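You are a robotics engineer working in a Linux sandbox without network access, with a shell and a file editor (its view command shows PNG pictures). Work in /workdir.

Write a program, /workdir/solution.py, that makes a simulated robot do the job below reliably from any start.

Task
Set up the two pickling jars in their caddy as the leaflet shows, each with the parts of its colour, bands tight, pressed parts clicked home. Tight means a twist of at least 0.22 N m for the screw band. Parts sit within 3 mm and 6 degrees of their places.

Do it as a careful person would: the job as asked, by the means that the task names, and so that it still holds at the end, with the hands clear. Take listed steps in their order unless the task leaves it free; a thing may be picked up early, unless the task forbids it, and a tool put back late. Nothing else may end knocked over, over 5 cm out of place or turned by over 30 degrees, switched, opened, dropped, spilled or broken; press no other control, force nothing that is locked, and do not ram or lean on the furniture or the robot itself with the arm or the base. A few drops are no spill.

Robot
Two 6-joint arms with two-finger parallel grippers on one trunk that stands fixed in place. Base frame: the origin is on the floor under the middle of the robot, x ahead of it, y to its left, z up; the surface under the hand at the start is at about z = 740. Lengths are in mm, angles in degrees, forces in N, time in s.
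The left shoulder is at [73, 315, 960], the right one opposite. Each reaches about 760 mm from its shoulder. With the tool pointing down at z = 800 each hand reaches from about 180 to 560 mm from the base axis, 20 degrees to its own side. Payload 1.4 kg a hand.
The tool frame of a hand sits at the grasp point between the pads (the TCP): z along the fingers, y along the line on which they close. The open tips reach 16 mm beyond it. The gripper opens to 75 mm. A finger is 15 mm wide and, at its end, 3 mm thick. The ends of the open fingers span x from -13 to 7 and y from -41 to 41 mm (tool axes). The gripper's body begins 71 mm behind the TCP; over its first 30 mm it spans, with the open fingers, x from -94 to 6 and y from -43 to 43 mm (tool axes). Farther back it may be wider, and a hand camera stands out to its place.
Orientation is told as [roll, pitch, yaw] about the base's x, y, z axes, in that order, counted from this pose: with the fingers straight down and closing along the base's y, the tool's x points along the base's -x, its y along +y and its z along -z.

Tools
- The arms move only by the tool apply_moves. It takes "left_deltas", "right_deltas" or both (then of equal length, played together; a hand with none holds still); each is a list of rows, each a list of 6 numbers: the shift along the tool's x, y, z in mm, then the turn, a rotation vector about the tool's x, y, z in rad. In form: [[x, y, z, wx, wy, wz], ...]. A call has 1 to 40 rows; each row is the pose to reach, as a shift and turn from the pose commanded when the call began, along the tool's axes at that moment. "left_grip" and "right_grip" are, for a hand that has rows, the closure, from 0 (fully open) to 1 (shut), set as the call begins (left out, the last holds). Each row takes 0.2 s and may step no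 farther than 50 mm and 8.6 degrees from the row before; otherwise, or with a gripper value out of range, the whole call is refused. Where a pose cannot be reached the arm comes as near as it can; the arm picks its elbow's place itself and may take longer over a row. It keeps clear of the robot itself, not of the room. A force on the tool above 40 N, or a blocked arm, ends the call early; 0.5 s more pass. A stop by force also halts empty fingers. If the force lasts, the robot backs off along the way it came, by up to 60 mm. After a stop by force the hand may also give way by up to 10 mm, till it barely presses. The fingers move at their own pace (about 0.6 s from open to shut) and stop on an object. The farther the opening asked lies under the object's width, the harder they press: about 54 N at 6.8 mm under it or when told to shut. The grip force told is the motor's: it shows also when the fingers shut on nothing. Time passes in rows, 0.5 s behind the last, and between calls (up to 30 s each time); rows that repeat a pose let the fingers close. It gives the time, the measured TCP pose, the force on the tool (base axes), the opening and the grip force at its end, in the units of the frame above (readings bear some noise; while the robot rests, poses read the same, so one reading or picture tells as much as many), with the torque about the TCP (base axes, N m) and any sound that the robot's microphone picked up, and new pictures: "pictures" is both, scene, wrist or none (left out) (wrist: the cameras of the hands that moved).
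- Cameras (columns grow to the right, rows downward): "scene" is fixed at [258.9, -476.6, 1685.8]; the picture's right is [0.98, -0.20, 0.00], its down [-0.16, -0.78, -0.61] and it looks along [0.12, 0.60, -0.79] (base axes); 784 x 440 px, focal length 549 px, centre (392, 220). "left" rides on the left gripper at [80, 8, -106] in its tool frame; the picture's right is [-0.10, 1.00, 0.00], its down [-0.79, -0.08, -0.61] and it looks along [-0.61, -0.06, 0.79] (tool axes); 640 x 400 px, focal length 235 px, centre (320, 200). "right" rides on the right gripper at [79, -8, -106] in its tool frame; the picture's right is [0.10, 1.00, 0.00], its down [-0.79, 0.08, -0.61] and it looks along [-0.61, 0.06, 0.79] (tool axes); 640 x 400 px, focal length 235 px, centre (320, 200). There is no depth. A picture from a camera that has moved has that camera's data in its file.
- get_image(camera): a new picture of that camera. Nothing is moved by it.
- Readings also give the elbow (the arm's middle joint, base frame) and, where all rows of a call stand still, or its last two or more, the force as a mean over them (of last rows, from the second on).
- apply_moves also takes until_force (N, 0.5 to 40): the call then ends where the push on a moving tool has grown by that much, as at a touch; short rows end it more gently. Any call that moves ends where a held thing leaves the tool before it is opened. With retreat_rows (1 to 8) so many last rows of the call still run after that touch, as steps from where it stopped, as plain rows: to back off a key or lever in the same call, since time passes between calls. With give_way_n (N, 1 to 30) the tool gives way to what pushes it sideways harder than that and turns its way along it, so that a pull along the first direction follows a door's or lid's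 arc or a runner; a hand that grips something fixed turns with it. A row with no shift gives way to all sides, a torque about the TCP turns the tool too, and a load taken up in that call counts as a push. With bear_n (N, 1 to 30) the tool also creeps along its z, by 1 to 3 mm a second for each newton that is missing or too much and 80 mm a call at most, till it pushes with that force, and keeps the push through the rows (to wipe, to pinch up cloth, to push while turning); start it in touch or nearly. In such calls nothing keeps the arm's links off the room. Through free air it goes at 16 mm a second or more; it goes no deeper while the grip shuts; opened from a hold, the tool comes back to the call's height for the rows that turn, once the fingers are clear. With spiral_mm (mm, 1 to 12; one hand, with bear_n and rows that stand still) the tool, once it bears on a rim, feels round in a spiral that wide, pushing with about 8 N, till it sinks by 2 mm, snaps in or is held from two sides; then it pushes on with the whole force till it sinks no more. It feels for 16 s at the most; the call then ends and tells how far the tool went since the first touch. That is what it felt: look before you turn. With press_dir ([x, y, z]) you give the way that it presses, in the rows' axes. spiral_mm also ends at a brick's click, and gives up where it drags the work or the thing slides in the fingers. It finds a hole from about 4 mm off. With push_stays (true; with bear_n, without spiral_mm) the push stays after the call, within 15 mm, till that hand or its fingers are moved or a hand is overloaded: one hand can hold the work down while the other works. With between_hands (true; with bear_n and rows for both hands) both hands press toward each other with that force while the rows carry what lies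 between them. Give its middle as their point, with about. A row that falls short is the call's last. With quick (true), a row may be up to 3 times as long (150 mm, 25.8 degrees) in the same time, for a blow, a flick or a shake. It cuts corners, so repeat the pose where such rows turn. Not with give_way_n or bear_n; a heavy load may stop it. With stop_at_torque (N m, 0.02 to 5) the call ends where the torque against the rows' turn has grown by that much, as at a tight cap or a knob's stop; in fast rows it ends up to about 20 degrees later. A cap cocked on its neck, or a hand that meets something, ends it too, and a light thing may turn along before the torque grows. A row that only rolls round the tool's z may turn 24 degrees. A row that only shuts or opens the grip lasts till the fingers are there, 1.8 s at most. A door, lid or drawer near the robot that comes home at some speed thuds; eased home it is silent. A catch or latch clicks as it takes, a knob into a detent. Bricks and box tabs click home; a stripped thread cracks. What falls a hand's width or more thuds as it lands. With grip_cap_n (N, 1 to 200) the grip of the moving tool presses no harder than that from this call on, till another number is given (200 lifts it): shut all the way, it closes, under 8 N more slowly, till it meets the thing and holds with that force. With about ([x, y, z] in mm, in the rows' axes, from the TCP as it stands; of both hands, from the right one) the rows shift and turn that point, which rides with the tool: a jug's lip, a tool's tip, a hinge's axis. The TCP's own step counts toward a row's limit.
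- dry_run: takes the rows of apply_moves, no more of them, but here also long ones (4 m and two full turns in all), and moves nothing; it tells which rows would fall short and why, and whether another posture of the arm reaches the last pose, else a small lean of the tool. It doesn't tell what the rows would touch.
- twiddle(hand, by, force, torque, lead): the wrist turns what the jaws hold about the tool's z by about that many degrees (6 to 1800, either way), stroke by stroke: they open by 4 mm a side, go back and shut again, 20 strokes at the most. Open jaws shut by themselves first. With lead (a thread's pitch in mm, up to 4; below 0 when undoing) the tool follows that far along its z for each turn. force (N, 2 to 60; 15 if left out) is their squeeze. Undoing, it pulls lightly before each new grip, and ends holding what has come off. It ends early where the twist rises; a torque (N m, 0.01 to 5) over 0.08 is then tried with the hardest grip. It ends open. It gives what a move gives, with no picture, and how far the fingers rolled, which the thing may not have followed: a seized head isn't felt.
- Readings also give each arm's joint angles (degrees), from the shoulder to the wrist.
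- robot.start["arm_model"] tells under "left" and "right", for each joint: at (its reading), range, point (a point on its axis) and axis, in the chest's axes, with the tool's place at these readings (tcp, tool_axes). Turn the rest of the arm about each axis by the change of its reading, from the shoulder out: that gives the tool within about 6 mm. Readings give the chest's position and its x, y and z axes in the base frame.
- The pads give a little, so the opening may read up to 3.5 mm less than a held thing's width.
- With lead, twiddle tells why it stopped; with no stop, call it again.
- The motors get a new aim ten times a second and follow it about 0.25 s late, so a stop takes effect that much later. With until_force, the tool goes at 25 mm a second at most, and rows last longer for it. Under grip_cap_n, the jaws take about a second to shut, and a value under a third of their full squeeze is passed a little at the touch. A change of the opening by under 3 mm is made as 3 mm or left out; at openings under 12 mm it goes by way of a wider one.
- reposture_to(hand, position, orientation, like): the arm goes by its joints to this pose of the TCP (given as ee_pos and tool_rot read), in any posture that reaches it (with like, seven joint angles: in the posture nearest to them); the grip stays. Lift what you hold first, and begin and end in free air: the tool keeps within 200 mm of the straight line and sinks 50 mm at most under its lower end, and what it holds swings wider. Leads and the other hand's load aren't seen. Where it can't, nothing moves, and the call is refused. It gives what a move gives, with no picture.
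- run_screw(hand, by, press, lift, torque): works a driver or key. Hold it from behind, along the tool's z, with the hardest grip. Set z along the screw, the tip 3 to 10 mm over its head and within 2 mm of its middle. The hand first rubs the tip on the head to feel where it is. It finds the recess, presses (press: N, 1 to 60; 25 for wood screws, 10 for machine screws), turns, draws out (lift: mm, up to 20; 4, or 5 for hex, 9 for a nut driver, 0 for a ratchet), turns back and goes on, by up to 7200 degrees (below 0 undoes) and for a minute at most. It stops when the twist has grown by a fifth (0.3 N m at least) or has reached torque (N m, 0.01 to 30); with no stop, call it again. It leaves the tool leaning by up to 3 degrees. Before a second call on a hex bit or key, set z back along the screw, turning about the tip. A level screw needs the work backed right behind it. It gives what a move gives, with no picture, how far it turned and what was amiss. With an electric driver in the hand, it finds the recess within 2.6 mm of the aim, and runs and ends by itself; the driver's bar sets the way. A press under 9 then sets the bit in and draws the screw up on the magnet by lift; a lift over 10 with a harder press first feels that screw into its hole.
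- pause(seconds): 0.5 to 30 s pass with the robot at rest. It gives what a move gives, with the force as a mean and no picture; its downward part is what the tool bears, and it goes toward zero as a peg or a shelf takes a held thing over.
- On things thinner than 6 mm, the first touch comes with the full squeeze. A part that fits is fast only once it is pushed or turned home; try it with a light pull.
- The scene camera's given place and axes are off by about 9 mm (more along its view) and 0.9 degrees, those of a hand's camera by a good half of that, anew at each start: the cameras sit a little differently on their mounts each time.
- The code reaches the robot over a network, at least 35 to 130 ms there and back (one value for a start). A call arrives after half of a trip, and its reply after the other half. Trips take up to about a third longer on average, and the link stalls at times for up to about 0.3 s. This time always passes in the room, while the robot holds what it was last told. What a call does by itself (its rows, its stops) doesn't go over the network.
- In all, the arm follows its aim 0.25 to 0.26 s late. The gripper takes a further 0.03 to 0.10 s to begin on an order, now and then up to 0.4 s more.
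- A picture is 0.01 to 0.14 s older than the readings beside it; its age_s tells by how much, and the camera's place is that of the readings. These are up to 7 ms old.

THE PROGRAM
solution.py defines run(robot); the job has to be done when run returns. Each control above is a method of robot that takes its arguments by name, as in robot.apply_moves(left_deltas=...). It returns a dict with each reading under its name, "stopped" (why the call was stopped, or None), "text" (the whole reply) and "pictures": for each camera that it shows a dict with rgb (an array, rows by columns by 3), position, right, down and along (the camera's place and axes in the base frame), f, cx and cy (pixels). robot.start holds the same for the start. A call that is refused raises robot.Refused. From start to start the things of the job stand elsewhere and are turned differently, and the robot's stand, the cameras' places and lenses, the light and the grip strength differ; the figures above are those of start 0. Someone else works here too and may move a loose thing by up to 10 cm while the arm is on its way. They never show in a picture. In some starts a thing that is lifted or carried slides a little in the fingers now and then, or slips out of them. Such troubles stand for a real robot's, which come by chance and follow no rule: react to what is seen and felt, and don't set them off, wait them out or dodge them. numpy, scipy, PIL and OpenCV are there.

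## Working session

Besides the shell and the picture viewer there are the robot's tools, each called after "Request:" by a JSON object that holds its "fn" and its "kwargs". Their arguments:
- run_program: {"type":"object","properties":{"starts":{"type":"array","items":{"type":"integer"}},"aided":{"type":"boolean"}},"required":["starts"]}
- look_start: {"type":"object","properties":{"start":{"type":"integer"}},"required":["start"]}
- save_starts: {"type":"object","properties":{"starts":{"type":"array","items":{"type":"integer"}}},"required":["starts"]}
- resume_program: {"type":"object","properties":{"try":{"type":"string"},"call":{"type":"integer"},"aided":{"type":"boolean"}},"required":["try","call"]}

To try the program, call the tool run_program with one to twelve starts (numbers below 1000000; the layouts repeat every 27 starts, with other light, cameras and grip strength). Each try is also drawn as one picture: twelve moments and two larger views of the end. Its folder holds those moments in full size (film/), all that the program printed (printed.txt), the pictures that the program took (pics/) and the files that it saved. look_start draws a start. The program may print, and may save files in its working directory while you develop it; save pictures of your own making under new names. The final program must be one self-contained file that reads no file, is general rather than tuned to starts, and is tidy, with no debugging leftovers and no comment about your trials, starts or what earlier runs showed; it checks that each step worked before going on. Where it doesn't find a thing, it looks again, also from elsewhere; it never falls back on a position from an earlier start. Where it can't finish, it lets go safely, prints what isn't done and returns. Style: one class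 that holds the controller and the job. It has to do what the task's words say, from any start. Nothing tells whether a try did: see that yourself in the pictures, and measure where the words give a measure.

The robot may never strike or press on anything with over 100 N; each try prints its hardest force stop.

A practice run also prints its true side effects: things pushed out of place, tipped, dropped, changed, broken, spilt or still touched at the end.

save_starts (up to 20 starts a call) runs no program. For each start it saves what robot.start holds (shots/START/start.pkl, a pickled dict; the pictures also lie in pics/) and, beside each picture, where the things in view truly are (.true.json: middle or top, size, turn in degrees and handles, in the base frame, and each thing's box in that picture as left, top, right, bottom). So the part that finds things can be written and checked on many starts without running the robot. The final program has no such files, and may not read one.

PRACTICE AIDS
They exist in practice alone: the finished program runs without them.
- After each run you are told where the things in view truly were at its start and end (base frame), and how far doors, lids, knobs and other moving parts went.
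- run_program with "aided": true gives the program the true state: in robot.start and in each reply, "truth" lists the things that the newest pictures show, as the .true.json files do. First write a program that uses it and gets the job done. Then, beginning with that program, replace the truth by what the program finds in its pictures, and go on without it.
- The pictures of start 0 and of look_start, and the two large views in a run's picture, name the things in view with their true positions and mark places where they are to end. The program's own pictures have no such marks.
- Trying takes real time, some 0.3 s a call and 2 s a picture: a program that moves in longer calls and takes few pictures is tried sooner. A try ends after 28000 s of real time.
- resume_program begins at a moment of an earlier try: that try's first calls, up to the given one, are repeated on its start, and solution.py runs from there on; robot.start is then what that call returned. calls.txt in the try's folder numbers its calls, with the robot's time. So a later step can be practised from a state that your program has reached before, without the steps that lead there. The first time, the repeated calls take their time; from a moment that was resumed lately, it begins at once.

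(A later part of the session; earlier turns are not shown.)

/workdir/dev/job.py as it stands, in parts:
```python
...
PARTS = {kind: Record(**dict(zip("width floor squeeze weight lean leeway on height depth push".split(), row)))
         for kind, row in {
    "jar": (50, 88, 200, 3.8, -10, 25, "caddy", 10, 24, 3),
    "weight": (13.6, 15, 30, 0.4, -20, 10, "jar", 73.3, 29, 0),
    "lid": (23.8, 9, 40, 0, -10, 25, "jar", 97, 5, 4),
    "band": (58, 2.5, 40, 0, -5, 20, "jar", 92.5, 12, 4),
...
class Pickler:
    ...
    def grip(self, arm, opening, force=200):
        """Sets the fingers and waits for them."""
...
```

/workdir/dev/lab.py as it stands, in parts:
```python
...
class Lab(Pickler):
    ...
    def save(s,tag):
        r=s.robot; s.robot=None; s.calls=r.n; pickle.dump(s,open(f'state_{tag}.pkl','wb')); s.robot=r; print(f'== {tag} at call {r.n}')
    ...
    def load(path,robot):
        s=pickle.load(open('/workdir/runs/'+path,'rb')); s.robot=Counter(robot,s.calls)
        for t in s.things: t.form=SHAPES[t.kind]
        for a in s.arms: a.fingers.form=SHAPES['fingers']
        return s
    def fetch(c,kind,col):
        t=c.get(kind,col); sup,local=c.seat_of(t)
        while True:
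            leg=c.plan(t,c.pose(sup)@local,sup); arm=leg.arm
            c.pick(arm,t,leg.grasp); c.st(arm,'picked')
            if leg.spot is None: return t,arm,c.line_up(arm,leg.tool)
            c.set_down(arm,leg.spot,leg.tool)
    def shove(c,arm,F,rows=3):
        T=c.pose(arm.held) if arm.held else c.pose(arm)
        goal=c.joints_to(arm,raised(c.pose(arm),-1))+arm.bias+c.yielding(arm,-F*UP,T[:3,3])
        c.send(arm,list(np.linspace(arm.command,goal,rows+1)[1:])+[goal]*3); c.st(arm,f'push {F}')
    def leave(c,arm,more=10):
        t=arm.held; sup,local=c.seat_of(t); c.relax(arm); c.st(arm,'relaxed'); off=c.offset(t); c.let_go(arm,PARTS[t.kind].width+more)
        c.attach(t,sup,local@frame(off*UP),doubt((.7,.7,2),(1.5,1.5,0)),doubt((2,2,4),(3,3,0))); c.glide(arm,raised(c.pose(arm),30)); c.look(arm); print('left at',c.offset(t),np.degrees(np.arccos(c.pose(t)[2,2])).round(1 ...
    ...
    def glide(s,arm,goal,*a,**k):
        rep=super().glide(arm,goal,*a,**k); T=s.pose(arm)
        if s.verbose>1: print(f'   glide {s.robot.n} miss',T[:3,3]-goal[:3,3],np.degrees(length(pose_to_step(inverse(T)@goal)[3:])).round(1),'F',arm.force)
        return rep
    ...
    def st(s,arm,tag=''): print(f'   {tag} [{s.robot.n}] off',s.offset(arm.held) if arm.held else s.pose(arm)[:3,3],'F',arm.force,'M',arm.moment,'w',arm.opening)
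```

```bash
cd /workdir; cat src/f_move.py src/g_plan.py
```

```text
    # ------------------------------------------------------------ moving

    def take(self, reply):
        """Takes in the readings of a reply."""
        for arm in self.arms:
            q = self.joints_read(arm, reply)
            if abs(q - arm.q).max() > 0.002 or arm is self.active:
                self.assume(arm, q, np.clip(arm.slack + (q - arm.q) / np.radians(0.2), -1, 1))
            arm.opening = reply[arm.side + "_gripper_width"]
            arm.force = np.array(reply.get(arm.side + "_mean force", reply[arm.side + "_ft_force"]))
            arm.moment = np.array(reply[arm.side + "_moment"])

    def send(self, arm, commands, opening=None, **options):
        """Plays rows of joint commands, in as many calls as they need; gives the last reply."""
        self.active, commands = arm, subdivided(arm.geometry, arm.command, commands)
        if opening is not None:
            options[arm.side + "_grip"] = 1 - opening / OPEN
        for first in range(0, len(commands), 40):
            part = commands[first:first + 40]
            rows = pose_to_step(inverse(tool_at(arm.geometry, arm.command)) @ tool_at(arm.geometry, part))
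            reply = self.robot.apply_moves(**{arm.side + "_deltas": rows.tolist()}, **options)
            self.take(reply)
            arm.command = part[-1]
            if reply["stopped"]:
                arm.command, arm.bias = arm.q, np.zeros(6)
                raise Mishap("the arm was stopped: " + reply["stopped"])
        return reply

    def true_links(self, arm, q):
        errors = (error_terms(arm.geometry, q, arm.load, arm.slack) * arm.errors).sum(-2)
        return self.pose(arm.base) @ frame(-arm.geometry.points[0]) @ links(arm.geometry, q + errors)

    def joints_to(self, arm, T):
        """The joint readings at which the tool truly stands at T."""
        q = true = joints_for(arm.geometry, frame(arm.geometry.points[0]) @ inverse(self.pose(arm.base)) @ T)
        for _ in range(2):
            q = true - (error_terms(arm.geometry, q, arm.load, arm.slack) * arm.errors).sum(-2)
        return q

    def yielding(self, arm, force, point=None, twist=0.0):
        """How far the command has to lead the joints for the tool to exert a force and a twist about the vertical."""
        poses = self.true_links(arm, arm.q)
        point = poses[6, :3, 3] if point is None else point
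        return (torques(poses, point, force) + np.multiply.outer(twist, joint_axes(poses)[:, 2])) / STIFFNESS

    def follow(self, arm, postures, speed, **options):
        """Moves through free air along postures, with the command ahead by what friction and load hold back."""
        path = np.vstack([arm.q, paced(arm.geometry, [arm.q, *postures], speed)])
        lead, commands, run = arm.command - arm.q, [], np.zeros(6)
        for step, q in zip(np.diff(path, axis=0), path[1:]):
            run = np.where(run * step > 0, run, 0) + step
            steady = arm.bias + FRICTION * np.sign(step) - self.yielding(arm, arm.load)
            lead = lead + (steady - lead) * np.minimum(abs(step) / (2 * FRICTION), 1)
            commands.append(q + lead)
        reply = self.send(arm, commands, **options)
        arm.bias = arm.bias + 0.4 * (abs(run) > 4 * FRICTION) * np.clip(path[-1] - arm.q, -0.02, 0.02)
        return reply

    def glide(self, arm, goal, speed=12, **options):
        """Moves the tool along a straight line."""
        start = self.pose(arm)
        step, shares = pose_to_step(inverse(start) @ goal), np.linspace(0, 1, 7)[1:, None]
        postures = self.joints_to(arm, start @ step_to_pose(shares * step))
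        if joint_margin(arm.geometry, postures).min() < 0:
            raise Mishap("a pose is out of reach")
        return self.follow(arm, postures, speed, **options)

    def settle(self, arm, goal, tolerance=1.0, tries=4):
        """Repeats a short move until the tool is at its goal."""
        for _ in range(tries):
            miss = pose_to_step(inverse(self.pose(arm)) @ goal)
            if length(miss[:3]) < tolerance and length(miss[3:]) < 0.015:
                break
            self.glide(arm, goal)

    def grip(self, arm, opening, force=200):
        """Sets the fingers and waits for them."""
        self.send(arm, [arm.command], opening, grip_cap_n=force)
        for _ in range(4):
            before = arm.opening
            self.send(arm, [arm.command] * 2)
            if abs(arm.opening - before) < 0.5:
                break

    def look(self, arm):
        """Takes a picture with a hand's camera and brings the model up to date."""
        view = self.new_view(arm, self.robot.get_image(camera=arm.side)["pictures"][arm.side])
        if arm.opening > OPEN - 1:
            self.observe(view, arm.fingers)
        self.observe_all(view)
        return view

    def clearance(self, arm, q, balls, ignored=(), touched=(), alone=False):
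        """The least gap between the arm and its surroundings, for each posture.

        The fingers alone may come near the things in touched, where None stands for the table.
        """
        poses = self.true_links(arm, q)
        P = np.concatenate([apply(poses[..., 6, :, :], balls[:, :3]), arm_balls(poses)], axis=-2)
        radii = np.r_[balls[:, 3], ARM_RADII]
        fingers = np.arange(len(radii)) < 2 * len(FINGER_BALLS)
        gaps = [P[..., 2] - TABLE + 100 * (fingers & (None in touched)), length(np.maximum(P[..., ::2] - PLATFORM, 0))]
        gaps += [edge[2] + (100 if abs(edge[1]) > 0.7 else 0) - P[..., :2] @ edge[:2]
                 for edge in self.table_edges if edge[0] > -0.7]
        if self.leaflet is not None:
            x, y, z = np.moveaxis(apply(inverse(self.leaflet), P), -1, 0)
            gaps.append(np.max([0.52 * z - 0.85 * x, abs(y) - LEAFLET[0, 1], z - LEAFLET[2, 2], -x], axis=0) - 8)
        other = self.true_links(self.other(arm), self.other(arm).q)
        centres = np.vstack([apply(other[6], np.array([[-15, 0, -30], [-44, 0, -100], [60, 0, -115]])), arm_balls(other)])
        gaps += [length(P - centre) - radius for centre, radius in zip(centres, (70, 75, 60, 60, 50, 50)) if not alone]
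        gap = np.min(gaps, axis=0)
        for thing in self.things:
            if thing.known and thing not in ignored and thing is not arm.held:
                T = self.pose(thing)
                near = length(P - apply(T, thing.form.middle[None])) < thing.form.bound + radii + 35
                near &= ~(fingers & (thing in touched))
                if near.any():
                    gap[near] = np.minimum(gap[near], distance(thing.form, apply(inverse(T), P[near])))
        return (gap - radii).min(-1)

    def other(self, arm):
        return self.arms[arm is self.arms[0]]

    def route(self, arm, goal):
        """The shortest clear path to a posture, by way of raised and drawn back postures at both ends."""
        balls = hand_balls(arm.opening)
        if arm.held:
            hull = np.vstack([ring(s, i, 8) for s in arm.held.form.hull for i in range(len(s.r))])
            balls = np.vstack([balls, np.c_[apply(arm.held.local, hull), np.zeros(len(hull))]])
        ends = np.array([arm.q, goal])
        tools, gaps = self.true_links(arm, ends)[:, 6], self.clearance(arm, ends, balls)
        tips = tools[:, :3, 3]

        def spare(start, end):
            q = np.linspace(start, end, int(abs(end - start).sum() / 0.04) + 3)
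            away = length(self.true_links(arm, q)[:, None, 6, :3, 3] - tips)
            return (self.clearance(arm, q, balls) - np.minimum((gaps - 2 + 0.2 * away).min(1), 22)).min()

        vias = []
        for end, tool in zip(ends, tools):
            inward = (arm.geometry.points[0] - tool[:3, 3]) * [1, 1, 0]
            inward /= length(inward)
            across = np.cross(inward, UP)
            shifts = list(product(range(0, 241, 30), range(0, 241, 40), (0, -0.25)))
            postures = self.joints_to(arm, np.array([
                frame(tool[:3, 3] + up * UP + back * inward, Rotation.from_rotvec(lean * across).as_matrix() @ tool[:3, :3])
                for up, back, lean in shifts]))
            postures[0] = end
            vias.append([Record(q=q, cost=up + 0.8 * back - 300 * lean, end=end, spare=None)
                         for q, (up, back, lean) in zip(postures, shifts)
                         if joint_margin(arm.geometry, q) > 0.05 or up == back == lean == 0])
        tested = 0
        for a, b in sorted(product(*vias), key=lambda pair: pair[0].cost + pair[1].cost + 60 * length(pair[0].q - pair[1].q)):
            for via in (a, b):
                via.spare = spare(via.end, via.q) if via.spare is None else via.spare
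            if min(a.spare, b.spare) > 0:
                if spare(a.q, b.q) > 0:
                    return [a.q, b.q, goal]
                tested += 1
                if tested > 1500:
                    break
        raise Mishap("no clear path")

    def travel(self, arm, goal):
        """Takes the tool to a pose along a clear path, once the other arm is out of the way."""
        if self.other(arm).out:
            self.park(self.other(arm))
        arm.out = True
        self.follow(arm, self.route(arm, self.joints_to(arm, goal)), 25 if arm.held else 40)

    def park(self, arm):
        goal = hand_pose((235, 400 * arm.outward, 985), 0.5 * arm.outward, 0.0)
        self.follow(arm, self.route(arm, self.joints_to(arm, goal)), 40)
        arm.out = False

    # ------------------------------------------------------------ planning

    def grasps(self, thing, pose, pitches, opening, support):
        """For each arm and each kind of grasp of a thing at a pose: its cost, and the tool's pose for it."""
        part, upright = PARTS[thing.kind], pose[2, 2] > 0.7
        yaws = np.radians(np.arange(0, 360, 15 if upright else 180))[:, None]
        heights = part.floor + 7 * (abs(np.cos(pitches)) + abs(np.sin(pitches)))
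        tools = pose @ hand_pose(heights[:, None] * UP, yaws, pitches)
        rise = part.depth + 15 if support else 35
        touched = [None] + ancestors(support)
        cost = np.full((2,) + tools.shape[:2], np.inf)
        for arm, row in zip(self.arms, cost):
            q = self.joints_to(arm, np.array([tools, raised(tools, rise / 2), raised(tools, rise)]))
            margin = np.degrees(joint_margin(arm.geometry, q).min(0))
            fits = (margin > 6) & (tools[..., 2, 2] < 0.1)
            if fits.any():
                gap = self.clearance(arm, q[:, fits], hand_balls(opening), [thing], touched, alone=True).min(0)
                lean = np.degrees(np.arctan2(tools[fits][:, 2, 0], -tools[fits][:, 2, 2]))
                row[fits] = np.where(gap > 3, ramp(gap, 20, 0) ** 2 * 8 + ramp(margin[fits], 25, 0) ** 2 * 3
                                     + ((lean - part.lean) / part.leeway) ** 2 + (q[0, fits, 5] / 1.6) ** 2
                                     + (q[0, fits, 4] / 0.6) ** 2, np.inf)
        if thing.form.turns:
            return Record(pose=pose, cost=cost.ravel(), tools=np.tile(tools.reshape(-1, 4, 4), (2, 1, 1)))
        best = cost.argmin(1)
        return Record(pose=pose, cost=cost.min(1).ravel(), tools=tools[best, np.arange(len(pitches))].reshape(-1, 4, 4))

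    def free_spots(self, thing):
        """Spots on the table, well apart, at which a thing could be set down."""
        cells = MAP[::2, ::2].reshape(-1, 3)
        cells = cells[(self.on_table(cells) > 55) & (cells[:, 0] > 230) & (cells[:, 0] < 560) & (abs(cells[:, 1]) < 560)]
        room = self.room(cells + 8 * UP, [t for t in self.things if t.known and t is not thing]) - thing.form.radius
        spots = []
        for cell, free in sorted(zip(cells, room), key=lambda pair: -min(pair[1], 50) + abs(pair[0][0] - 380) / 20):
            if free > 20 and all(length(cell - spot) > 70 for spot in spots):
                spots.append(cell)
        return spots

    def plan(self, thing, seat, support):
        """The next leg of a thing's way to its seat: straight there, or to a spot for a new grasp."""
        part, pose = PARTS[thing.kind], self.pose(thing)
        upright = pose[2, 2] > 0.7
        pitches = np.radians(np.arange(-45, 21, 5) if upright else np.arange(-130, 131, 5))
        start = self.grasps(thing, pose, pitches, min(part.width + 16, OPEN), thing.parent)
        ends = [self.grasps(thing, seat, pitches, min(part.width + 8, OPEN), support)]
        rest = [0.0]
        if (start.cost + ends[0].cost).min() > RELAY + 2:
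            yaws = heading(seat[:3, 0]) + np.radians(np.arange(0, 360, 30 if thing.form.turns or not upright else 360))
            stands = [standing(yaw) if upright else lying(thing.kind, yaw) for yaw in yaws]
            ends += [self.grasps(thing, frame(spot) @ stand, pitches, min(part.width + 16, OPEN), None)
                     for spot in self.free_spots(thing) for stand in stands]
            costs = np.array([end.cost for end in ends])
            legs = np.array([(costs + row).min(1) for row in costs]) + RELAY
            rest = np.minimum(legs[0], (legs[1:] + legs[0, 1:, None]).min(0, initial=np.inf))
            rest[0] = 0
        total = np.array([start.cost + end.cost + more for end, more in zip(ends, rest)])
        index, way = np.unravel_index(total.argmin(), total.shape)
        if np.isinf(total[index, way]):
            raise Mishap("no way to take it there")
        return Record(arm=self.arms[2 * way // total.shape[1]], grasp=inverse(pose) @ start.tools[way],
                      spot=ends[index].pose if index else None, tool=ends[index].tools[way], cost=total[index, way])
```

```bash
cd /workdir; cat src/h_work.py src/i_job.py dev/lab.py; cat build.sh
```

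```text
    # ------------------------------------------------------------ taking and setting down

    def hold(self, arm, thing):
        """Makes a thing ride with the tool in the model, with its axis midway between the pads."""
        local, rates = self.relative(arm, thing)
        rows = rates @ self.covariance
        self.covariance[thing.slot], self.covariance[:, thing.slot] = rows, rows.T
        to_thing = adjoint(inverse(local) @ frame(PAD))
        self.covariance[thing.slot, thing.slot] = rows @ rates.T + to_thing @ doubt((0.4, 2, 0.4), (2, 1, 1)) @ to_thing.T
        thing.parent, thing.local, arm.held = arm, local, thing
        thing.loose = to_thing @ doubt((3, 0, 3), (0, 5, 0)) @ to_thing.T
        sideways = local[1, :3]
        points = np.array([[0, 0, PARTS[thing.kind].floor + z] for z in (-10, 25)])
        rates = np.c_[[sideways] * 2, np.cross(points, sideways)] / 0.25
        self.correct(arm, thing, Record(A=local, H=rates.T @ rates, b=-rates.T @ apply(local, points)[:, 1] / 0.25))
        arm.load = -PARTS[thing.kind].weight * UP

    def sight(self, arm, thing):
        """Takes a picture that has to show a thing where it is expected."""
        self.look(arm)
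        if not thing.seen:
            raise Mishap(f"the {thing.kind} isn't where it was", thing)

    def pick(self, arm, thing, grasp):
        part = PARTS[thing.kind]
        planned = self.pose(thing) @ grasp
        rise = part.depth + 15 if thing.parent else 35
        self.send(arm, [arm.command] * 2, min(part.width + 16, OPEN))
        self.travel(arm, raised(planned, 35))
        self.sight(arm, thing)
        if length(pose_to_step(inverse(planned) @ self.pose(thing) @ grasp) / [20, 20, 20, 0.4, 0.4, 0.4]) > 1:
            raise Mishap(f"the {thing.kind} stands otherwise than planned")
        self.settle(arm, raised(self.pose(thing) @ grasp, 30), 2.0)
        self.glide(arm, raised(self.pose(thing) @ grasp, 3))
        self.sight(arm, thing)
        self.settle(arm, self.pose(thing) @ grasp, 0.8)
        self.grip(arm, 0, part.squeeze)
        if not -5 < arm.opening - part.width < 3:
            raise Mishap(f"the fingers missed the {thing.kind}", thing)
        self.hold(arm, thing)
        self.glide(arm, raised(self.pose(arm), rise))
        self.sight(arm, thing)

    def aim(self, arm, seat, planned):
        """The tool's pose that brings the held thing to a seat; a round thing is turned as planned."""
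        local = arm.held.local
        if not arm.held.form.turns:
            R = (inverse(seat) @ planned @ local)[:3, :3]
            seat = seat @ standing(np.arctan2(R[1, 0] - R[0, 1], R[0, 0] + R[1, 1]))
        return seat @ inverse(local)

    def relax(self, arm):
        """Takes the command back to where the arm is, so that it presses on nothing."""
        self.send(arm, np.linspace(arm.command, arm.q + arm.bias, 4)[1:])

    def let_go(self, arm, opening):
        thing, arm.held, arm.load = arm.held, None, np.zeros(3)
        self.grip(arm, min(opening, OPEN))
        return thing

    def set_down(self, arm, spot, planned):
        """Sets the held thing on a free spot of the table."""
        self.travel(arm, raised(self.aim(arm, spot, planned), 25))
        self.sight(arm, arm.held)
        self.settle(arm, raised(self.aim(arm, spot, planned), 6), 2.0)
        self.settle(arm, raised(self.aim(arm, spot, planned), -0.5), 1.5, 2)
        thing, pose = arm.held, self.pose(arm.held)
        self.let_go(arm, PARTS[thing.kind].width + 16)
        self.put_on_table(thing, frame((pose - spot)[:3, 3] * [1, 1, 0]) @ spot, 2, 5)
        self.glide(arm, raised(self.pose(arm), 35))
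        self.sight(arm, thing)

    def seat_of(self, thing):
        """The thing that a part sits on, and its pose there."""
        part = PARTS[thing.kind]
        support = next(t for t in self.things if t.kind == part.on and (t is self.caddy or t.jar == thing.jar))
        return support, frame((POCKETS[thing.jar] if thing.kind == "jar" else 0, 0, part.height))

    def offset(self, thing):
        """Where a part's foot is, counted from its seat."""
        support, local = self.seat_of(thing)
        return (inverse(self.pose(support) @ local) @ self.pose(thing))[:3, 3]

    def line_up(self, arm, planned):
        """Brings the held part to just above the mouth of its seat."""
        thing, part = arm.held, PARTS[arm.held.kind]
        support, local = self.seat_of(thing)

        def over(height):
            return self.aim(arm, self.pose(support) @ local @ frame(height * UP), planned)

        self.travel(arm, over(part.depth + 18))
        self.sight(arm, thing)
        self.settle(arm, over(part.depth + 10), 2.0)
        for _ in range(4):
            self.settle(arm, over(part.depth + 3), 0.6)
            self.sight(arm, thing)
            if length(self.offset(thing)[:2]) < 0.8:
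                break
        return over

    # ------------------------------------------------------------ the steps

    def peek(self, arm, x, y, z, yaw, pitch):
        """A picture from a pose that is given for the left arm and mirrored for the right one."""
        self.travel(arm, hand_pose((x, y * arm.outward, z), np.radians(yaw) * arm.outward, np.radians(pitch)))
        return self.new_view(arm, self.robot.get_image(camera=arm.side)["pictures"][arm.side])

    def survey(self):
        for arm in self.arms:
            self.park(arm)
        views = [self.peek(arm, *pose) for arm in self.arms for pose in INNER_VIEWS]
        self.map_table(views)
        for arm in self.arms[::-1]:
            end = arm.outward * MAP[self.on_table(MAP) > 0][:, 1] if len(self.table_edges) else np.zeros(1)
            views += [self.peek(arm, x, np.clip(end.max() - 130, 300, y), *rest) for x, y, *rest in OUTER_VIEWS]
        now = [(arm.q, arm.slack) for arm in self.arms]
        self.make_sense(views)
        for arm, (q, slack) in zip(self.arms, now):
            self.assume(arm, q, slack)
        return views
"""Development wrapper: logs, keeps pictures with overlays, pickles the state for resume_program."""
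import sys, pickle, time, traceback
sys.path.insert(0,'/workdir/dev')
from show import *
class Counter:
    def __init__(s,robot,n=0): s.r=robot; s.n=n; s.start=robot.start; s.Refused=robot.Refused; s.last=None
    def __getattr__(s,name):
        f=getattr(s.r,name)
        def g(**kw):
            s.n+=1; rep=f(**kw); s.last=rep
            extra=[l for l in rep['text'].split('\n') if not l.startswith(('t:','left_','right_','chest','left joints','right joints'))]
            if extra and name!='get_image': print(f'   [{s.n}]',' | '.join(extra)[:400])
            return rep
        return g
def name(t): return f"{(t.jar or '')[:1]}.{t.kind}"
class Lab(Pickler):
    verbose=True
    def save(s,tag):
        r=s.robot; s.robot=None; s.calls=r.n; pickle.dump(s,open(f'state_{tag}.pkl','wb')); s.robot=r; print(f'== {tag} at call {r.n}')
    @staticmethod
    def load(path,robot):
        s=pickle.load(open('/workdir/runs/'+path,'rb')); s.robot=Counter(robot,s.calls)
        for t in s.things: t.form=SHAPES[t.kind]
        for a in s.arms: a.fingers.form=SHAPES['fingers']
        return s
    def fetch(c,kind,col):
        t=c.get(kind,col); sup,local=c.seat_of(t)
        while True:
            leg=c.plan(t,c.pose(sup)@local,sup); arm=leg.arm
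            c.pick(arm,t,leg.grasp); c.st(arm,'picked')
            if leg.spot is None: return t,arm,c.line_up(arm,leg.tool)
            c.set_down(arm,leg.spot,leg.tool)
    def shove(c,arm,F,rows=3):
        T=c.pose(arm.held) if arm.held else c.pose(arm)
        goal=c.joints_to(arm,raised(c.pose(arm),-1))+arm.bias+c.yielding(arm,-F*UP,T[:3,3])
        c.send(arm,list(np.linspace(arm.command,goal,rows+1)[1:])+[goal]*3); c.st(arm,f'push {F}')
    def leave(c,arm,more=10):
        t=arm.held; sup,local=c.seat_of(t); c.relax(arm); c.st(arm,'relaxed'); off=c.offset(t); c.let_go(arm,PARTS[t.kind].width+more)
        c.attach(t,sup,local@frame(off*UP),doubt((.7,.7,2),(1.5,1.5,0)),doubt((2,2,4),(3,3,0))); c.glide(arm,raised(c.pose(arm),30)); c.look(arm); print('left at',c.offset(t),np.degrees(np.arccos(c.pose(t)[2,2])).round(1))
    def look(s,arm):
        r=s.robot; s.robot=None; before=pickle.dumps(s); s.robot=r
        v=super().look(arm); n=s.robot.n
        pickle.dump((before,arm.side,r.last['pictures'][arm.side]),open(f'look_{n}.pkl','wb'))
        cv2.imwrite(f'o_{n}.jpg',overlay(s,v,3)[...,::-1],[1,92])
        tcp=s.pose(arm)[:3,3]; near=[t for t in s.things if t.known and (t.seen is False or t.seen and length(apply(s.pose(t),t.form.middle[None])[0]-tcp)<110)]
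        if s.verbose: print(f'  look {n}:',*[f"{name(t)}{'' if t.seen else '!'}({t.fitted.count},{t.fitted.coloured:.2f},{t.fitted.support:.2f})" for t in near], *(['off',s.offset(arm.held)] if arm.held and length(s.offset(arm.held))<70 else []))
        return v
    def glide(s,arm,goal,*a,**k):
        rep=super().glide(arm,goal,*a,**k); T=s.pose(arm)
        if s.verbose>1: print(f'   glide {s.robot.n} miss',T[:3,3]-goal[:3,3],np.degrees(length(pose_to_step(inverse(T)@goal)[3:])).round(1),'F',arm.force)
        return rep
    def plan(s,thing,*a):
        t=time.time(); leg=super().plan(thing,*a); T=s.pose(thing)@leg.grasp
        f=lambda T:f"{T[:3,3].round()} yaw {np.degrees(heading(T[:3,1]))-90:.0f} lean {np.degrees(np.arctan2(T[2,0],-T[2,2])):.0f}"
        print(f'plan {name(thing)} {leg.arm.side} cost {leg.cost:.1f} {f(T)} -> {"relay" if leg.spot is not None else "seat"} {f(leg.tool)} ({time.time()-t:.1f}s)'); return leg
    def get(s,kind,jar=None): return next(t for t in s.things if t.kind==kind and t.jar==jar)
    def st(s,arm,tag=''): print(f'   {tag} [{s.robot.n}] off',s.offset(arm.held) if arm.held else s.pose(arm)[:3,3],'F',arm.force,'M',arm.moment,'w',arm.opening)
#!/bin/sh
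cat /workdir/src/[a-z]_*.py > /workdir/dev/job.py
```

```bash
cd /workdir; ls v | head -80; ls runs; cat dev/show.py dev/crop.py dev/t_jar.py dev/t_survey.py; cat runs/014_start4/printed.txt | cut -c1-300 | head -30; ls runs/014_start4 runs/014_start4/film
```

```text
a.png
all0.png
all1.png
all2.png
b.png
leaf.png
s0.png
s1.png
s2.png
s3.png
003_start0
004_start0
005_start0
005_start27
006_start0
007_start0
007_start54
008_start0
009_start0
009_start1
010_start0
010_start28
010_start29
010_start30
010_start31
010_start32
011_start4
012_start4
013_start4
014_start4
import numpy as np, cv2, json, glob
import job; from job import *
np.set_printoptions(precision=2,suppress=True,linewidth=200)
def overlay(c,view,k=2,gamma=.75):
    cam=c.recall(view); im=cv2.resize((255*(view.rgb/255.)**gamma).astype(np.uint8),None,fx=k,fy=k,interpolation=cv2.INTER_CUBIC)
    def dots(uv,col):
        for p in uv: cv2.circle(im,tuple(np.rint((p+.5)*k-.5).astype(int).tolist()),1 if k>2 else 0,col,-1)
    for t in c.things+([view.arm.fingers] if view.opening>74 else []):
        if getattr(t,'known',True):
            A=inverse(cam)@c.pose(t); eye=inverse(A)[:3,3]
            X,_=edges(view,t.form,A); ok=c.visible(view,t,X,A)
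            dots(project(view,apply(A,X[ok])),{True:(0,255,255),False:(255,0,0),None:(255,255,0)}[getattr(t,'seen',True)])
    if c.leaflet is not None:
        X=np.vstack([np.linspace(a,b,50) for a,b in zip(LEAFLET,np.roll(LEAFLET,1,0))]); P=apply(inverse(cam)@c.leaflet,X); dots(project(view,P[in_sight(view,P)]),(0,0,255))
    X=MAP[abs(c.on_table(MAP))<5] if len(c.table_edges) else MAP[0,:0]; P=apply(inverse(cam),X); dots(project(view,P[in_sight(view,P)]),(255,0,255))
    return np.ascontiguousarray(im[::-1,::-1])
def sheet(ims,cols,path='/workdir/v/a.png'):
    ims=list(ims)
    while len(ims)%cols: ims.append(ims[0]*0)
    cv2.imwrite(path,np.vstack([np.hstack(ims[i:i+cols]) for i in range(0,len(ims),cols)])[...,::-1])
NAMES={'jar caddy':('caddy',None),'cabbage jar':('jar','purple'),'carrot jar':('jar','orange'),'pickle weight':('weight',None),'float bell':('bell',None),'wooden tamper':('tamper',None),'screw band':('band',None),'airlock rest':('block',None)}
for col in COLOURS:
    for n,k in (('jar lid','lid'),('grommet','grommet'),('airlock','airlock'),('dust cap','cap')): NAMES[f'{col} {n}']=(k,col)
def truth(start):
    out={}
    for f in glob.glob(f'/workdir/shots/{start%27}/pics/*.true.json'):
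        for t in json.load(open(f))['things']: out[(t['name'],tuple(t['centre']))]=t
    return list(out.values())
def compare(c,things):
    A=[];B=[];N=[];Y=[]
    for t in things:
        if t['name'] not in NAMES: print('??',t['name']); continue
        cand=[x for x in c.things if x.known and (x.kind,x.colour)==NAMES[t['name']]]
        if not cand: print('MISSING',t['name'],t['centre']); continue
        mids=[apply(c.pose(x),x.form.middle[None])[0] for x in cand]; i=np.argmin([length(m-t['centre']) for m in mids])
        if length(mids[i]-t['centre'])>45: print('WRONG',t['name'],t['centre'],mids[i]); continue
        A.append(mids[i]);B.append(t['centre']);N.append(t['name']); T=c.pose(cand[i])
        if cand[i].kind in('jar','caddy','airlock'): Y.append((t['name'],np.degrees(heading(-T[:3,2] if cand[i].kind=='airlock' else T[:3,0]))-t['yaw'],cand[i].faces.round(1).tolist() if cand[i].kind=='jar' else ''))
    A=np.array(A)[:,:2]@[1,1j];B=np.array(B)[:,:2]@[1,1j]; a=np.angle(np.sum((B-B.mean())*np.conj(A-A.mean()))); E=abs((A-A.mean())*np.exp(1j*a)-(B-B.mean()))
    print(f'  shift {abs(A.mean()-B.mean()):.1f} rot {np.degrees(a):.2f} rms {np.sqrt((E**2).mean()):.2f} max {E.max():.1f} {N[E.argmax()]};',*[f'{n.split()[0][:3]}.{n.split()[-1][:3]} {(y+np.degrees(a)+180)%360-180:.0f}{f}' for n,y,f in Y])
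import sys,cv2,numpy as np,glob
run=glob.glob(f'/workdir/runs/{sys.argv[1]}*')[0]; box=list(map(int,sys.argv[2].split(','))); ims=[]
for n in sys.argv[3:]:
    im=cv2.imread(f'{run}/o_{n}.jpg')[box[1]:box[1]+box[3],box[0]:box[0]+box[2]].copy(); cv2.putText(im,n,(5,20),0,.7,(255,255,255),2); ims.append(im)
cols=min(len(ims),max(1,1900//box[2]))
while len(ims)%cols: ims.append(ims[0]*0)
cv2.imwrite('/workdir/v/a.png',np.vstack([np.hstack(ims[i:i+cols]) for i in range(0,len(ims),cols)]))
from lab import *
def get(run,n):
    b,side,pic=pickle.load(open(glob.glob(f'/workdir/runs/{run}*/look_{n}.pkl')[0],'rb')); c=pickle.loads(b)
    arm=c.arms[SIDES.index(side)]
    for t in c.things: t.form=SHAPES[t.kind]
    return c,arm,c.new_view(arm,pic)
def cut(c,v,t,im,k,half):
    u=project(v,apply(c.relative(v.arm.camera,t)[0],t.form.middle[None]))[0]; u=((np.array([639.5,399.5])-u)*k).astype(int)
    im=cv2.copyMakeBorder(im,half,half,half,half,0); return im[u[1]:u[1]+2*half,u[0]:u[0]+2*half]
if __name__=='__main__':
    ims=[]
    for n,col in ((80,'orange'),(83,'orange'),(90,'orange'),(124,'orange'),(124,'purple'),(76,'purple')):
        c,arm,v=get('011',n); k=4
        g=cv2.resize(v.rgb,None,fx=k,fy=k,interpolation=cv2.INTER_CUBIC)[::-1,::-1]
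        x=cut(c,v,c.get('jar',col),np.ascontiguousarray(g),k,320).astype(float); ims.append(np.uint8(np.clip((x-np.percentile(x,1))/(np.percentile(x,99)-np.percentile(x,1)),0,1)*255))
    sheet(ims,3)
import sys,pickle,time
from show import *
def load(s,run='010'):
    G,L=pickle.load(open(f'/workdir/runs/{run}_start{s}/log.pkl','rb'))
    c=Pickler(Record(start=L[0][2])); V=[]
    for t,h,r in L[1:]:
        arm=c.arms[SIDES.index(h)]; q=c.joints_read(arm,r); c.assume(arm,q,np.clip(arm.slack+(q-arm.q)/np.radians(.2),-1,1))
        if t=='view': V.append(c.new_view(arm,r['pictures'][h]))
    return c,V
if __name__=='__main__':
  for s in map(int,sys.argv[1:]):
    t0=time.time(); c,V=load(s); c.make_sense(V); print(s,f'{time.time()-t0:.1f}s missing',[(t.kind,t.colour) for t in c.things if not t.known],'table',c.table_edges[:,2],'leaf',c.leaflet[:2,3],np.degrees(heading(c.leaflet[:3,0])).round())
    compare(c,truth(s))
  ims=[]
  for v in V[1::2]: c.observe_all(v); ims.append(overlay(c,v)[200:])
  sheet([cv2.resize(i,None,fx=.78,fy=.78,interpolation=cv2.INTER_AREA) for i in ims],2)
jar [-1.44 -2.07  1.37]
weight [-1.53 -0.51  2.87]
lid [-0.35 -0.83  1.52]
   relaxed [325] off [0.68 0.25 0.28] F [-0.5  0.1  1. ] M [ 0.1  -0.06  0.01] w 57.0
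  look 329: o.jar(144,0.45,0.63) o.weight!(15,0.00,0.53) o.lid(84,1.00,0.80) o.band(227,0.79,0.85)
left at [-0.16 -0.34  0.36] 0.5
== band at call 329
plan o.grommet right cost 2.9 [ 340. -173.  766.] yaw 45 lean -10 -> seat [442. -57. 883.] yaw 38 lean -10 (0.1s)
  look 333: o.grommet(72,1.00,0.88) .tamper(103,0.93,0.51) .holder(120,0.76,0.57)
  look 337: o.grommet(80,1.00,0.77) .tamper(105,0.82,0.66) .holder(131,0.77,0.52)
Traceback (most recent call last):
  File "solution.py", line 9, in run
    t,arm,over=c.fetch('grommet','orange'); c.save('glined')
               ~~~~~~~^^^^^^^^^^^^^^^^^^^^
  File "/workdir/dev/lab.py", line 30, in fetch
    c.pick(arm,t,leg.grasp); c.st(arm,'picked')
    ~~~~~~^^^^^^^^^^^^^^^^^
  File "/workdir/dev/job.py", line 1295, in pick
    raise Mishap(f"the fingers missed the {thing.kind}", thing)
job.Mishap: ('the fingers missed the grommet', Record(parent=None, local=array([[   1.  ,   -0.  ,   -0.  ,  341.65],
       [  -0.  ,    1.  ,   -0.  , -171.39],
       [   0.  ,    0.  ,    1.  ,  739.93],
       [   0.  ,    0.  ,    0.  ,    1.  ]]), slot=slice(150, 156, None), loose=array([[9., 0., 0., 0., 0., 0.],
       [0., 9., 0., 0., 0., 0.],
       [0., 0., 0., 0., 0., 0.],
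       [0., 0., 0., 0., 0., 0.],
runs/014_start4:
calls.txt
film
film.png
look_329.pkl
look_333.pkl
look_337.pkl
o_329.jpg
o_333.jpg
o_337.jpg
pics
printed.txt
solution.py
state_band.pkl

runs/014_start4/film:
00_337s.png
01_362s.png
02_362s.png
03_381s.png
04_402s.png
05_402s.png
06_424s.png
07_424s.png
08_452s.png
09_476s.png
10_476s.png
11_495s.png
```

View /workdir/start0/pics/000_scene.png

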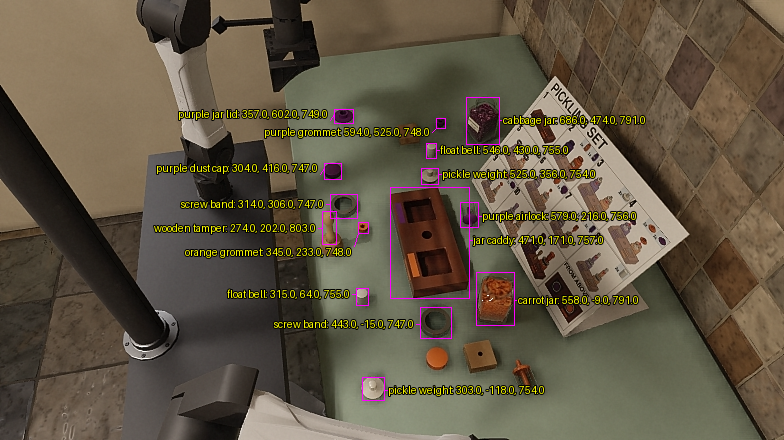

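View /workdir/v/leaf.png

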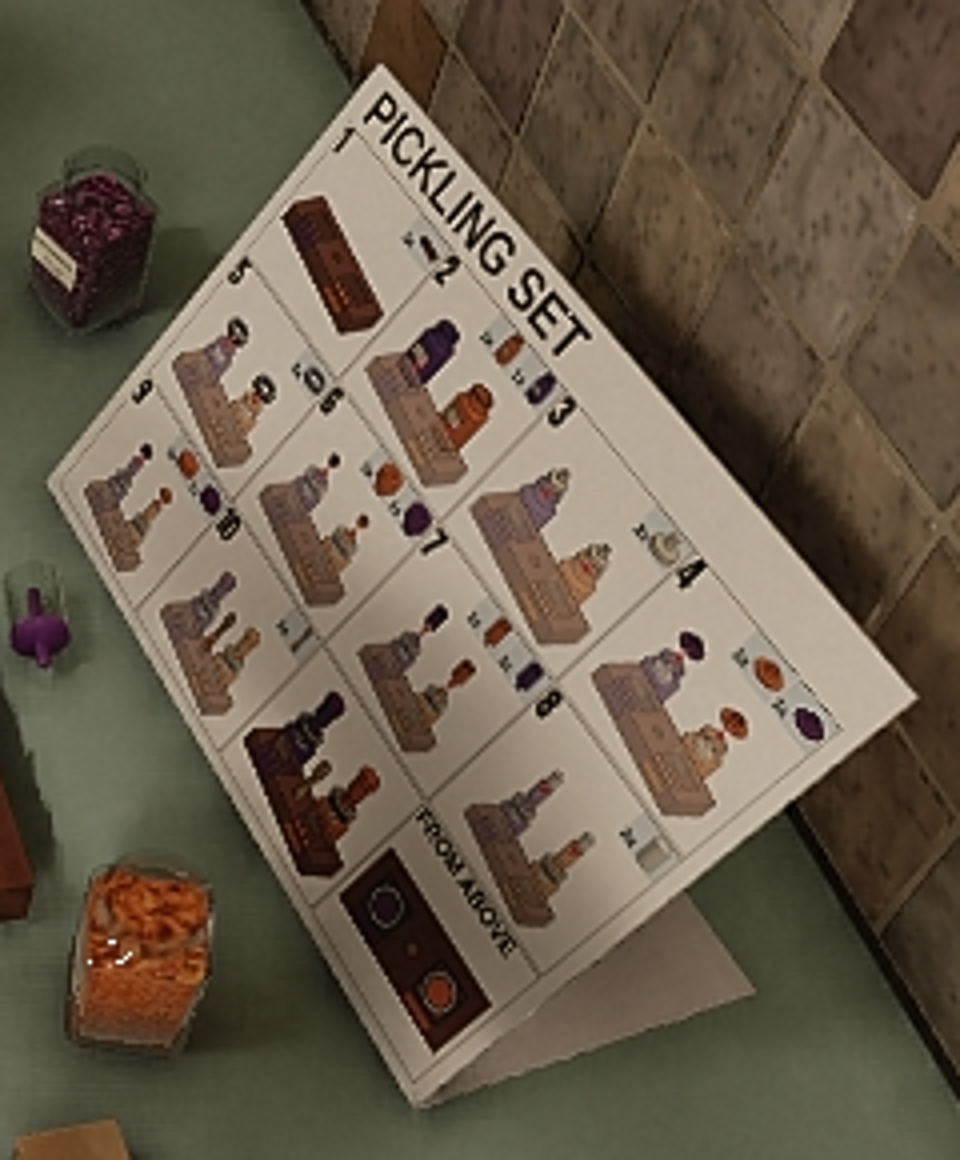

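```bash
cd /workdir; tail -12 runs/014_start4/calls.txt | cut -c1-260; python - <<'E'
import json,glob
for f in glob.glob('shots/4/pics/*scene*.true.json'):
    d=json.load(open(f))
    for t in d['things']: print({k:v for k,v in t.items() if k not in('box',)})
    print([k for k in d])
E
```

```text
330 476.1 s apply_moves
331 484.8 s apply_moves
332 486.2 s apply_moves
333 486.3 s get_image
334 487.5 s apply_moves
335 488.3 s apply_moves
336 489.9 s apply_moves
337 490.0 s get_image
338 491.1 s apply_moves
339 491.9 s apply_moves
340 493.7 s apply_moves
341 494.7 s apply_moves
{'name': 'jar caddy', 'centre': [453.0, 7.0, 757.0], 'size': [250.0, 110.0, 34.0], 'yaw': -83.0, 'tilt': 0, 'foot_top_z': [740.0, 774.0]}
{'name': 'cabbage jar', 'centre': [355.0, 259.0, 791.0], 'size': [58.0, 58.0, 102.0], 'yaw': 149.0, 'tilt': 0, 'foot_top_z': [740.0, 842.0]}
{'name': 'pickle weight', 'centre': [321.0, -4.0, 754.0], 'size': [40.0, 40.0, 28.0], 'yaw': 94.0, 'tilt': 0, 'foot_top_z': [740.0, 767.0]}
{'name': 'purple jar lid', 'centre': [553.0, 196.0, 749.0], 'size': [50.0, 50.0, 18.0], 'yaw': -24.0, 'tilt': 0, 'foot_top_z': [740.0, 758.0]}
{'name': 'float bell', 'centre': [299.0, 186.0, 755.0], 'size': [22.0, 22.0, 30.0], 'yaw': -77.0, 'tilt': 0, 'foot_top_z': [740.0, 770.0]}
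{'name': 'carrot jar', 'centre': [376.0, -298.0, 791.0], 'size': [58.0, 58.0, 102.0], 'yaw': -129.0, 'tilt': 0, 'foot_top_z': [740.0, 842.0]}
{'name': 'pickle weight', 'centre': [266.0, -205.0, 754.0], 'size': [40.0, 40.0, 28.0], 'yaw': 3.0, 'tilt': 0, 'foot_top_z': [740.0, 767.0]}
{'name': 'orange jar lid', 'centre': [326.0, 116.0, 749.0], 'size': [50.0, 50.0, 18.0], 'yaw': 11.0, 'tilt': 0, 'foot_top_z': [740.0, 758.0]}
{'name': 'float bell', 'centre': [577.0, -394.0, 755.0], 'size': [22.0, 22.0, 30.0], 'yaw': -55.0, 'tilt': 0, 'foot_top_z': [740.0, 770.0]}
{'name': 'wooden tamper', 'centre': [312.0, -113.0, 803.0], 'size': [22.0, 22.0, 104.0], 'yaw': -87.0, 'tilt': 0, 'foot_top_z': [751.0, 855.0]}
{'name': 'screw band', 'centre': [406.0, 391.0, 747.0], 'size': [58.0, 58.0, 15.0], 'yaw': -64.0, 'tilt': 0, 'foot_top_z': [740.0, 755.0]}
{'name': 'purple grommet', 'centre': [351.0, 49.0, 748.0], 'size': [22.0, 22.0, 17.0], 'yaw': -143.0, 'tilt': 0, 'foot_top_z': [740.0, 757.0]}
{'name': 'purple airlock', 'centre': [491.0, 396.0, 756.0], 'size': [33.0, 33.0, 60.0], 'yaw': -114.0, 'tilt': 90, 'foot_top_z': [740.0, 773.0]}
{'name': 'purple dust cap', 'centre': [259.0, 262.0, 747.0], 'size': [39.0, 39.0, 14.0], 'yaw': 136.0, 'tilt': 0, 'foot_top_z': [740.0, 754.0]}
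{'name': 'screw band', 'centre': [271.0, -400.0, 747.0], 'size': [58.0, 58.0, 15.0], 'yaw': -84.0, 'tilt': 0, 'foot_top_z': [740.0, 755.0]}
{'name': 'orange grommet', 'centre': [357.0, -174.0, 748.0], 'size': [22.0, 22.0, 17.0], 'yaw': -166.0, 'tilt': 0, 'foot_top_z': [740.0, 757.0]}
['time_s', 'things']
```

```bash
cd /workdir; python - <<'E'
import re
p='src/h_work.py'; s=open(p).read()
s=s.replace('''isn't where it was", thing)''','''isn't where it was")''').replace('''missed the {thing.kind}", thing)''','''missed the {thing.kind}")''')
s=s.replace("if not -5 < arm.opening - part.width < 3:","if not -10 < arm.opening - part.width < 3:")
open(p,'w').write(s)
p='dev/lab.py'; s=open(p).read()
s+='''    def grip(s,arm,opening,force=200):
        super().grip(arm,opening,force)
        if s.verbose: print(f'   grip [{s.robot.n}] {opening} {force} -> w',arm.opening,'f',s.robot.last[arm.side+'_grasp_force'])
'''
open(p,'w').write(s)
E
./build.sh
cat > solution.py <<'E'
import sys; sys.path.insert(0,'/workdir/dev')
from lab import *
def run(robot):
    c=Lab.load('014_start4/state_band.pkl',robot); c.verbose=1
    PARTS['grommet'].squeeze=20
    t,arm,over=c.fetch('grommet','orange'); c.save('glined')
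    for h in (8,5): c.glide(arm,over(h),5); c.st(arm)
    for F in (2,4,7,10,14,18,22): c.shove(arm,F)
    c.leave(arm); c.save('grommet')
E
```

```text
(no output)
```

Request:
{"fn": "resume_program", "kwargs": {"try": "014_start4", "call": 329}}

```text
start 4: the program ran to its end; ended at 540 s after 49 calls; force stops 0; side effects: none; picture: runs/015_start4/film.png
truly, at the start (base frame, mm): jar caddy middle [453.0, 7.0, 757.0], turned -83.0 degrees; cabbage jar middle [355.0, 259.0, 791.0], turned 149.0 degrees; pickle weight middle [321.0, -4.0, 754.0], turned 94.0 degrees; purple jar lid middle [553.0, 196.0, 749.0], turned -24.0 degrees; float bell middle [299.0, 186.0, 755.0], turned -77.0 degrees; carrot jar middle [376.0, -298.0, 791.0], turned -129.0 degrees; pickle weight middle [266.0, -205.0, 754.0], turned 3.0 degrees; orange jar lid middle [326.0, 116.0, 749.0], turned 11.0 degrees; float bell middle [577.0, -394.0, 755.0], turned -55.0 degrees; wooden tamper middle [312.0, -113.0, 803.0], turned -87.0 degrees; screw band middle [406.0, 391.0, 747.0], turned -64.0 degrees; purple grommet middle [351.0, 49.0, 748.0], turned -143.0 degrees; purple airlock middle [491.0, 396.0, 756.0], turned -114.0 degrees; purple dust cap middle [259.0, 262.0, 747.0], turned 136.0 degrees; screw band middle [271.0, -400.0, 747.0], turned -84.0 degrees; orange grommet middle [357.0, -174.0, 748.0], turned -166.0 degrees
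truly, at the end (base frame, mm): jar caddy middle [453.0, 7.0, 757.0], turned -83.0 degrees; cabbage jar middle [444.0, 75.0, 801.0], turned 7.0 degrees; pickle weight middle [321.0, -4.0, 754.0], turned 94.0 degrees; purple jar lid middle [553.0, 196.0, 749.0], turned -24.0 degrees; float bell middle [299.0, 186.0, 755.0], turned -77.0 degrees; carrot jar middle [461.0, -61.0, 801.0], turned -85.0 degrees; pickle weight middle [460.0, -62.0, 837.0], turned -20.0 degrees; orange jar lid middle [461.0, -60.0, 856.0], turned -27.0 degrees; float bell middle [577.0, -394.0, 755.0], turned -55.0 degrees; wooden tamper middle [312.0, -113.0, 803.0], turned -87.0 degrees; screw band middle [406.0, 391.0, 747.0], turned -64.0 degrees; purple grommet middle [351.0, 49.0, 748.0], turned -143.0 degrees; purple airlock middle [491.0, 396.0, 756.0], turned -114.0 degrees; purple dust cap middle [259.0, 262.0, 747.0], turned 136.0 degrees; screw band middle [461.0, -61.0, 849.0], turned -116.0 degrees; orange grommet middle [461.0, -60.0, 866.0], turned -165.0 degrees
plan o.grommet right cost 2.9 [ 340. -173.  766.] yaw 45 lean -10 -> seat [442. -57. 883.] yaw 38 lean -10 (0.1s)
  look 333: o.grommet(72,1.00,0.91) .tamper(103,0.93,0.49) .holder(120,0.76,0.55)
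  look 339: o.grommet(80,1.00,0.79) .tamper(102,0.86,0.55) .holder(130,0.76,0.53)
   grip [346] 0 20 -> w 13.2 f 16.0
  look 348: o.grommet(55,0.44,0.43) .tamper(118,0.95,0.55) .holder(120,0.77,0.54)
   picked [348] off [ 100.62 -120.21  -80.7 ] F [ 0.1  0.7 -1.2] M [-0.01 -0.04  0.01] w 13.2
  look 350: o.jar(135,0.58,0.63) o.lid(73,1.00,0.77) o.band(192,0.86,0.75) o.grommet(54,0.64,0.52) off [ 0.19  1.12 26.91]
  look 359: o.jar(142,0.51,0.58) o.lid(64,1.00,0.66) o.band(187,0.86,0.75) o.grommet(75,0.95,0.70) off [-1.93  0.53 13.  ]
  look 364: o.jar(143,0.61,0.59) o.lid(62,1.00,0.65) o.band(180,0.86,0.79) o.grommet(75,0.95,0.66) off [ 0.15  0.61 13.61]
== glined at call 364
    [365] off [ 0.82 -0.37  7.  ] F [0.6 0.8 0. ] M [-0.05  0.01  0.  ] w 20.0
    [366] off [-0.4   0.67  6.68] F [-1.2 -0.6 -1.4] M [-0.01 -0.02 -0.04] w 20.0
   push 2 [367] off [ 0.19 -0.4   2.9 ] F [-0.81 -0.41 -0.27] M [-0.03  0.02 -0.01] w 20.0
   push 4 [368] off [ 0.36 -0.55  1.57] F [ 0.33 -0.04  5.04] M [ 0.01  0.   -0.01] w 20.0
   push 7 [369] off [ 0.41 -0.53  0.83] F [0.12 0.27 6.98] M [ 0.    0.01 -0.01] w 20.0
   push 10 [370] off [ 0.43 -0.54 -0.15] F [ 1.28  0.84 11.09] M [-0.01  0.04  0.  ] w 20.0
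   push 14 [371] off [ 0.31 -0.68 -0.92] F [ 0.62  0.33 14.31] M [0.05 0.02 0.  ] w 20.0
   [372] heard: snap
   push 18 [372] off [-0.23 -0.7  -2.39] F [ 0.3   0.56 18.44] M [0.01 0.04 0.  ] w 20.0
   push 22 [373] off [-0.17 -1.33 -4.04] F [ 0.37  0.2  22.54] M [ 0.03  0.04 -0.01] w 20.0
   relaxed [374] off [-0.08 -0.38  0.04] F [-0.5 -0.4  1.1] M [-0.04  0.03  0.02] w 20.0
   grip [376] 32 200 -> w 32.1 f 0.1
  look 378: o.lid(34,1.00,0.56) o.band(194,0.84,0.79) o.grommet(67,1.00,0.78)
left at [-0.03 -0.44  1.47] 1.2
== grommet at call 378
```

```bash
cd /workdir; python dev/crop.py 015 720,500,470,470 339 348 350 359 364 378; ls runs/015_start4/pics | head; cat runs/015_start4/calls.txt | tail -50 | head -40 | cut -c1-200
```

```text
374_right.json
374_right.png
378_right.json
378_right.png
384_right.json
384_right.png
394_right.json
394_right.png
396_right.json
396_right.png
329 474.4 s get_image
330 475.7 s apply_moves
331 484.5 s apply_moves
332 485.9 s apply_moves
333 486.0 s get_image
334 487.2 s apply_moves
335 488.0 s apply_moves
336 488.9 s apply_moves
337 489.6 s apply_moves
338 491.2 s apply_moves
339 491.3 s get_image
340 492.6 s apply_moves
341 493.4 s apply_moves
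342 494.2 s apply_moves
343 495.0 s apply_moves
344 497.0 s apply_moves
345 498.0 s apply_moves
346 499.0 s apply_moves
347 500.6 s apply_moves
348 500.7 s get_image
349 507.0 s apply_moves
350 507.1 s get_image
351 509.1 s apply_moves
352 510.4 s apply_moves
353 511.2 s apply_moves
354 512.0 s apply_moves
355 513.0 s apply_moves
356 513.8 s apply_moves
357 514.8 s apply_moves
358 515.6 s apply_moves
359 515.8 s get_image
360 517.1 s apply_moves
361 517.9 s apply_moves
362 518.7 s apply_moves
363 519.5 s apply_moves
364 519.6 s get_image
365 521.5 s apply_moves
366 522.5 s apply_moves
367 524.3 s apply_moves
368 526.1 s apply_moves
```

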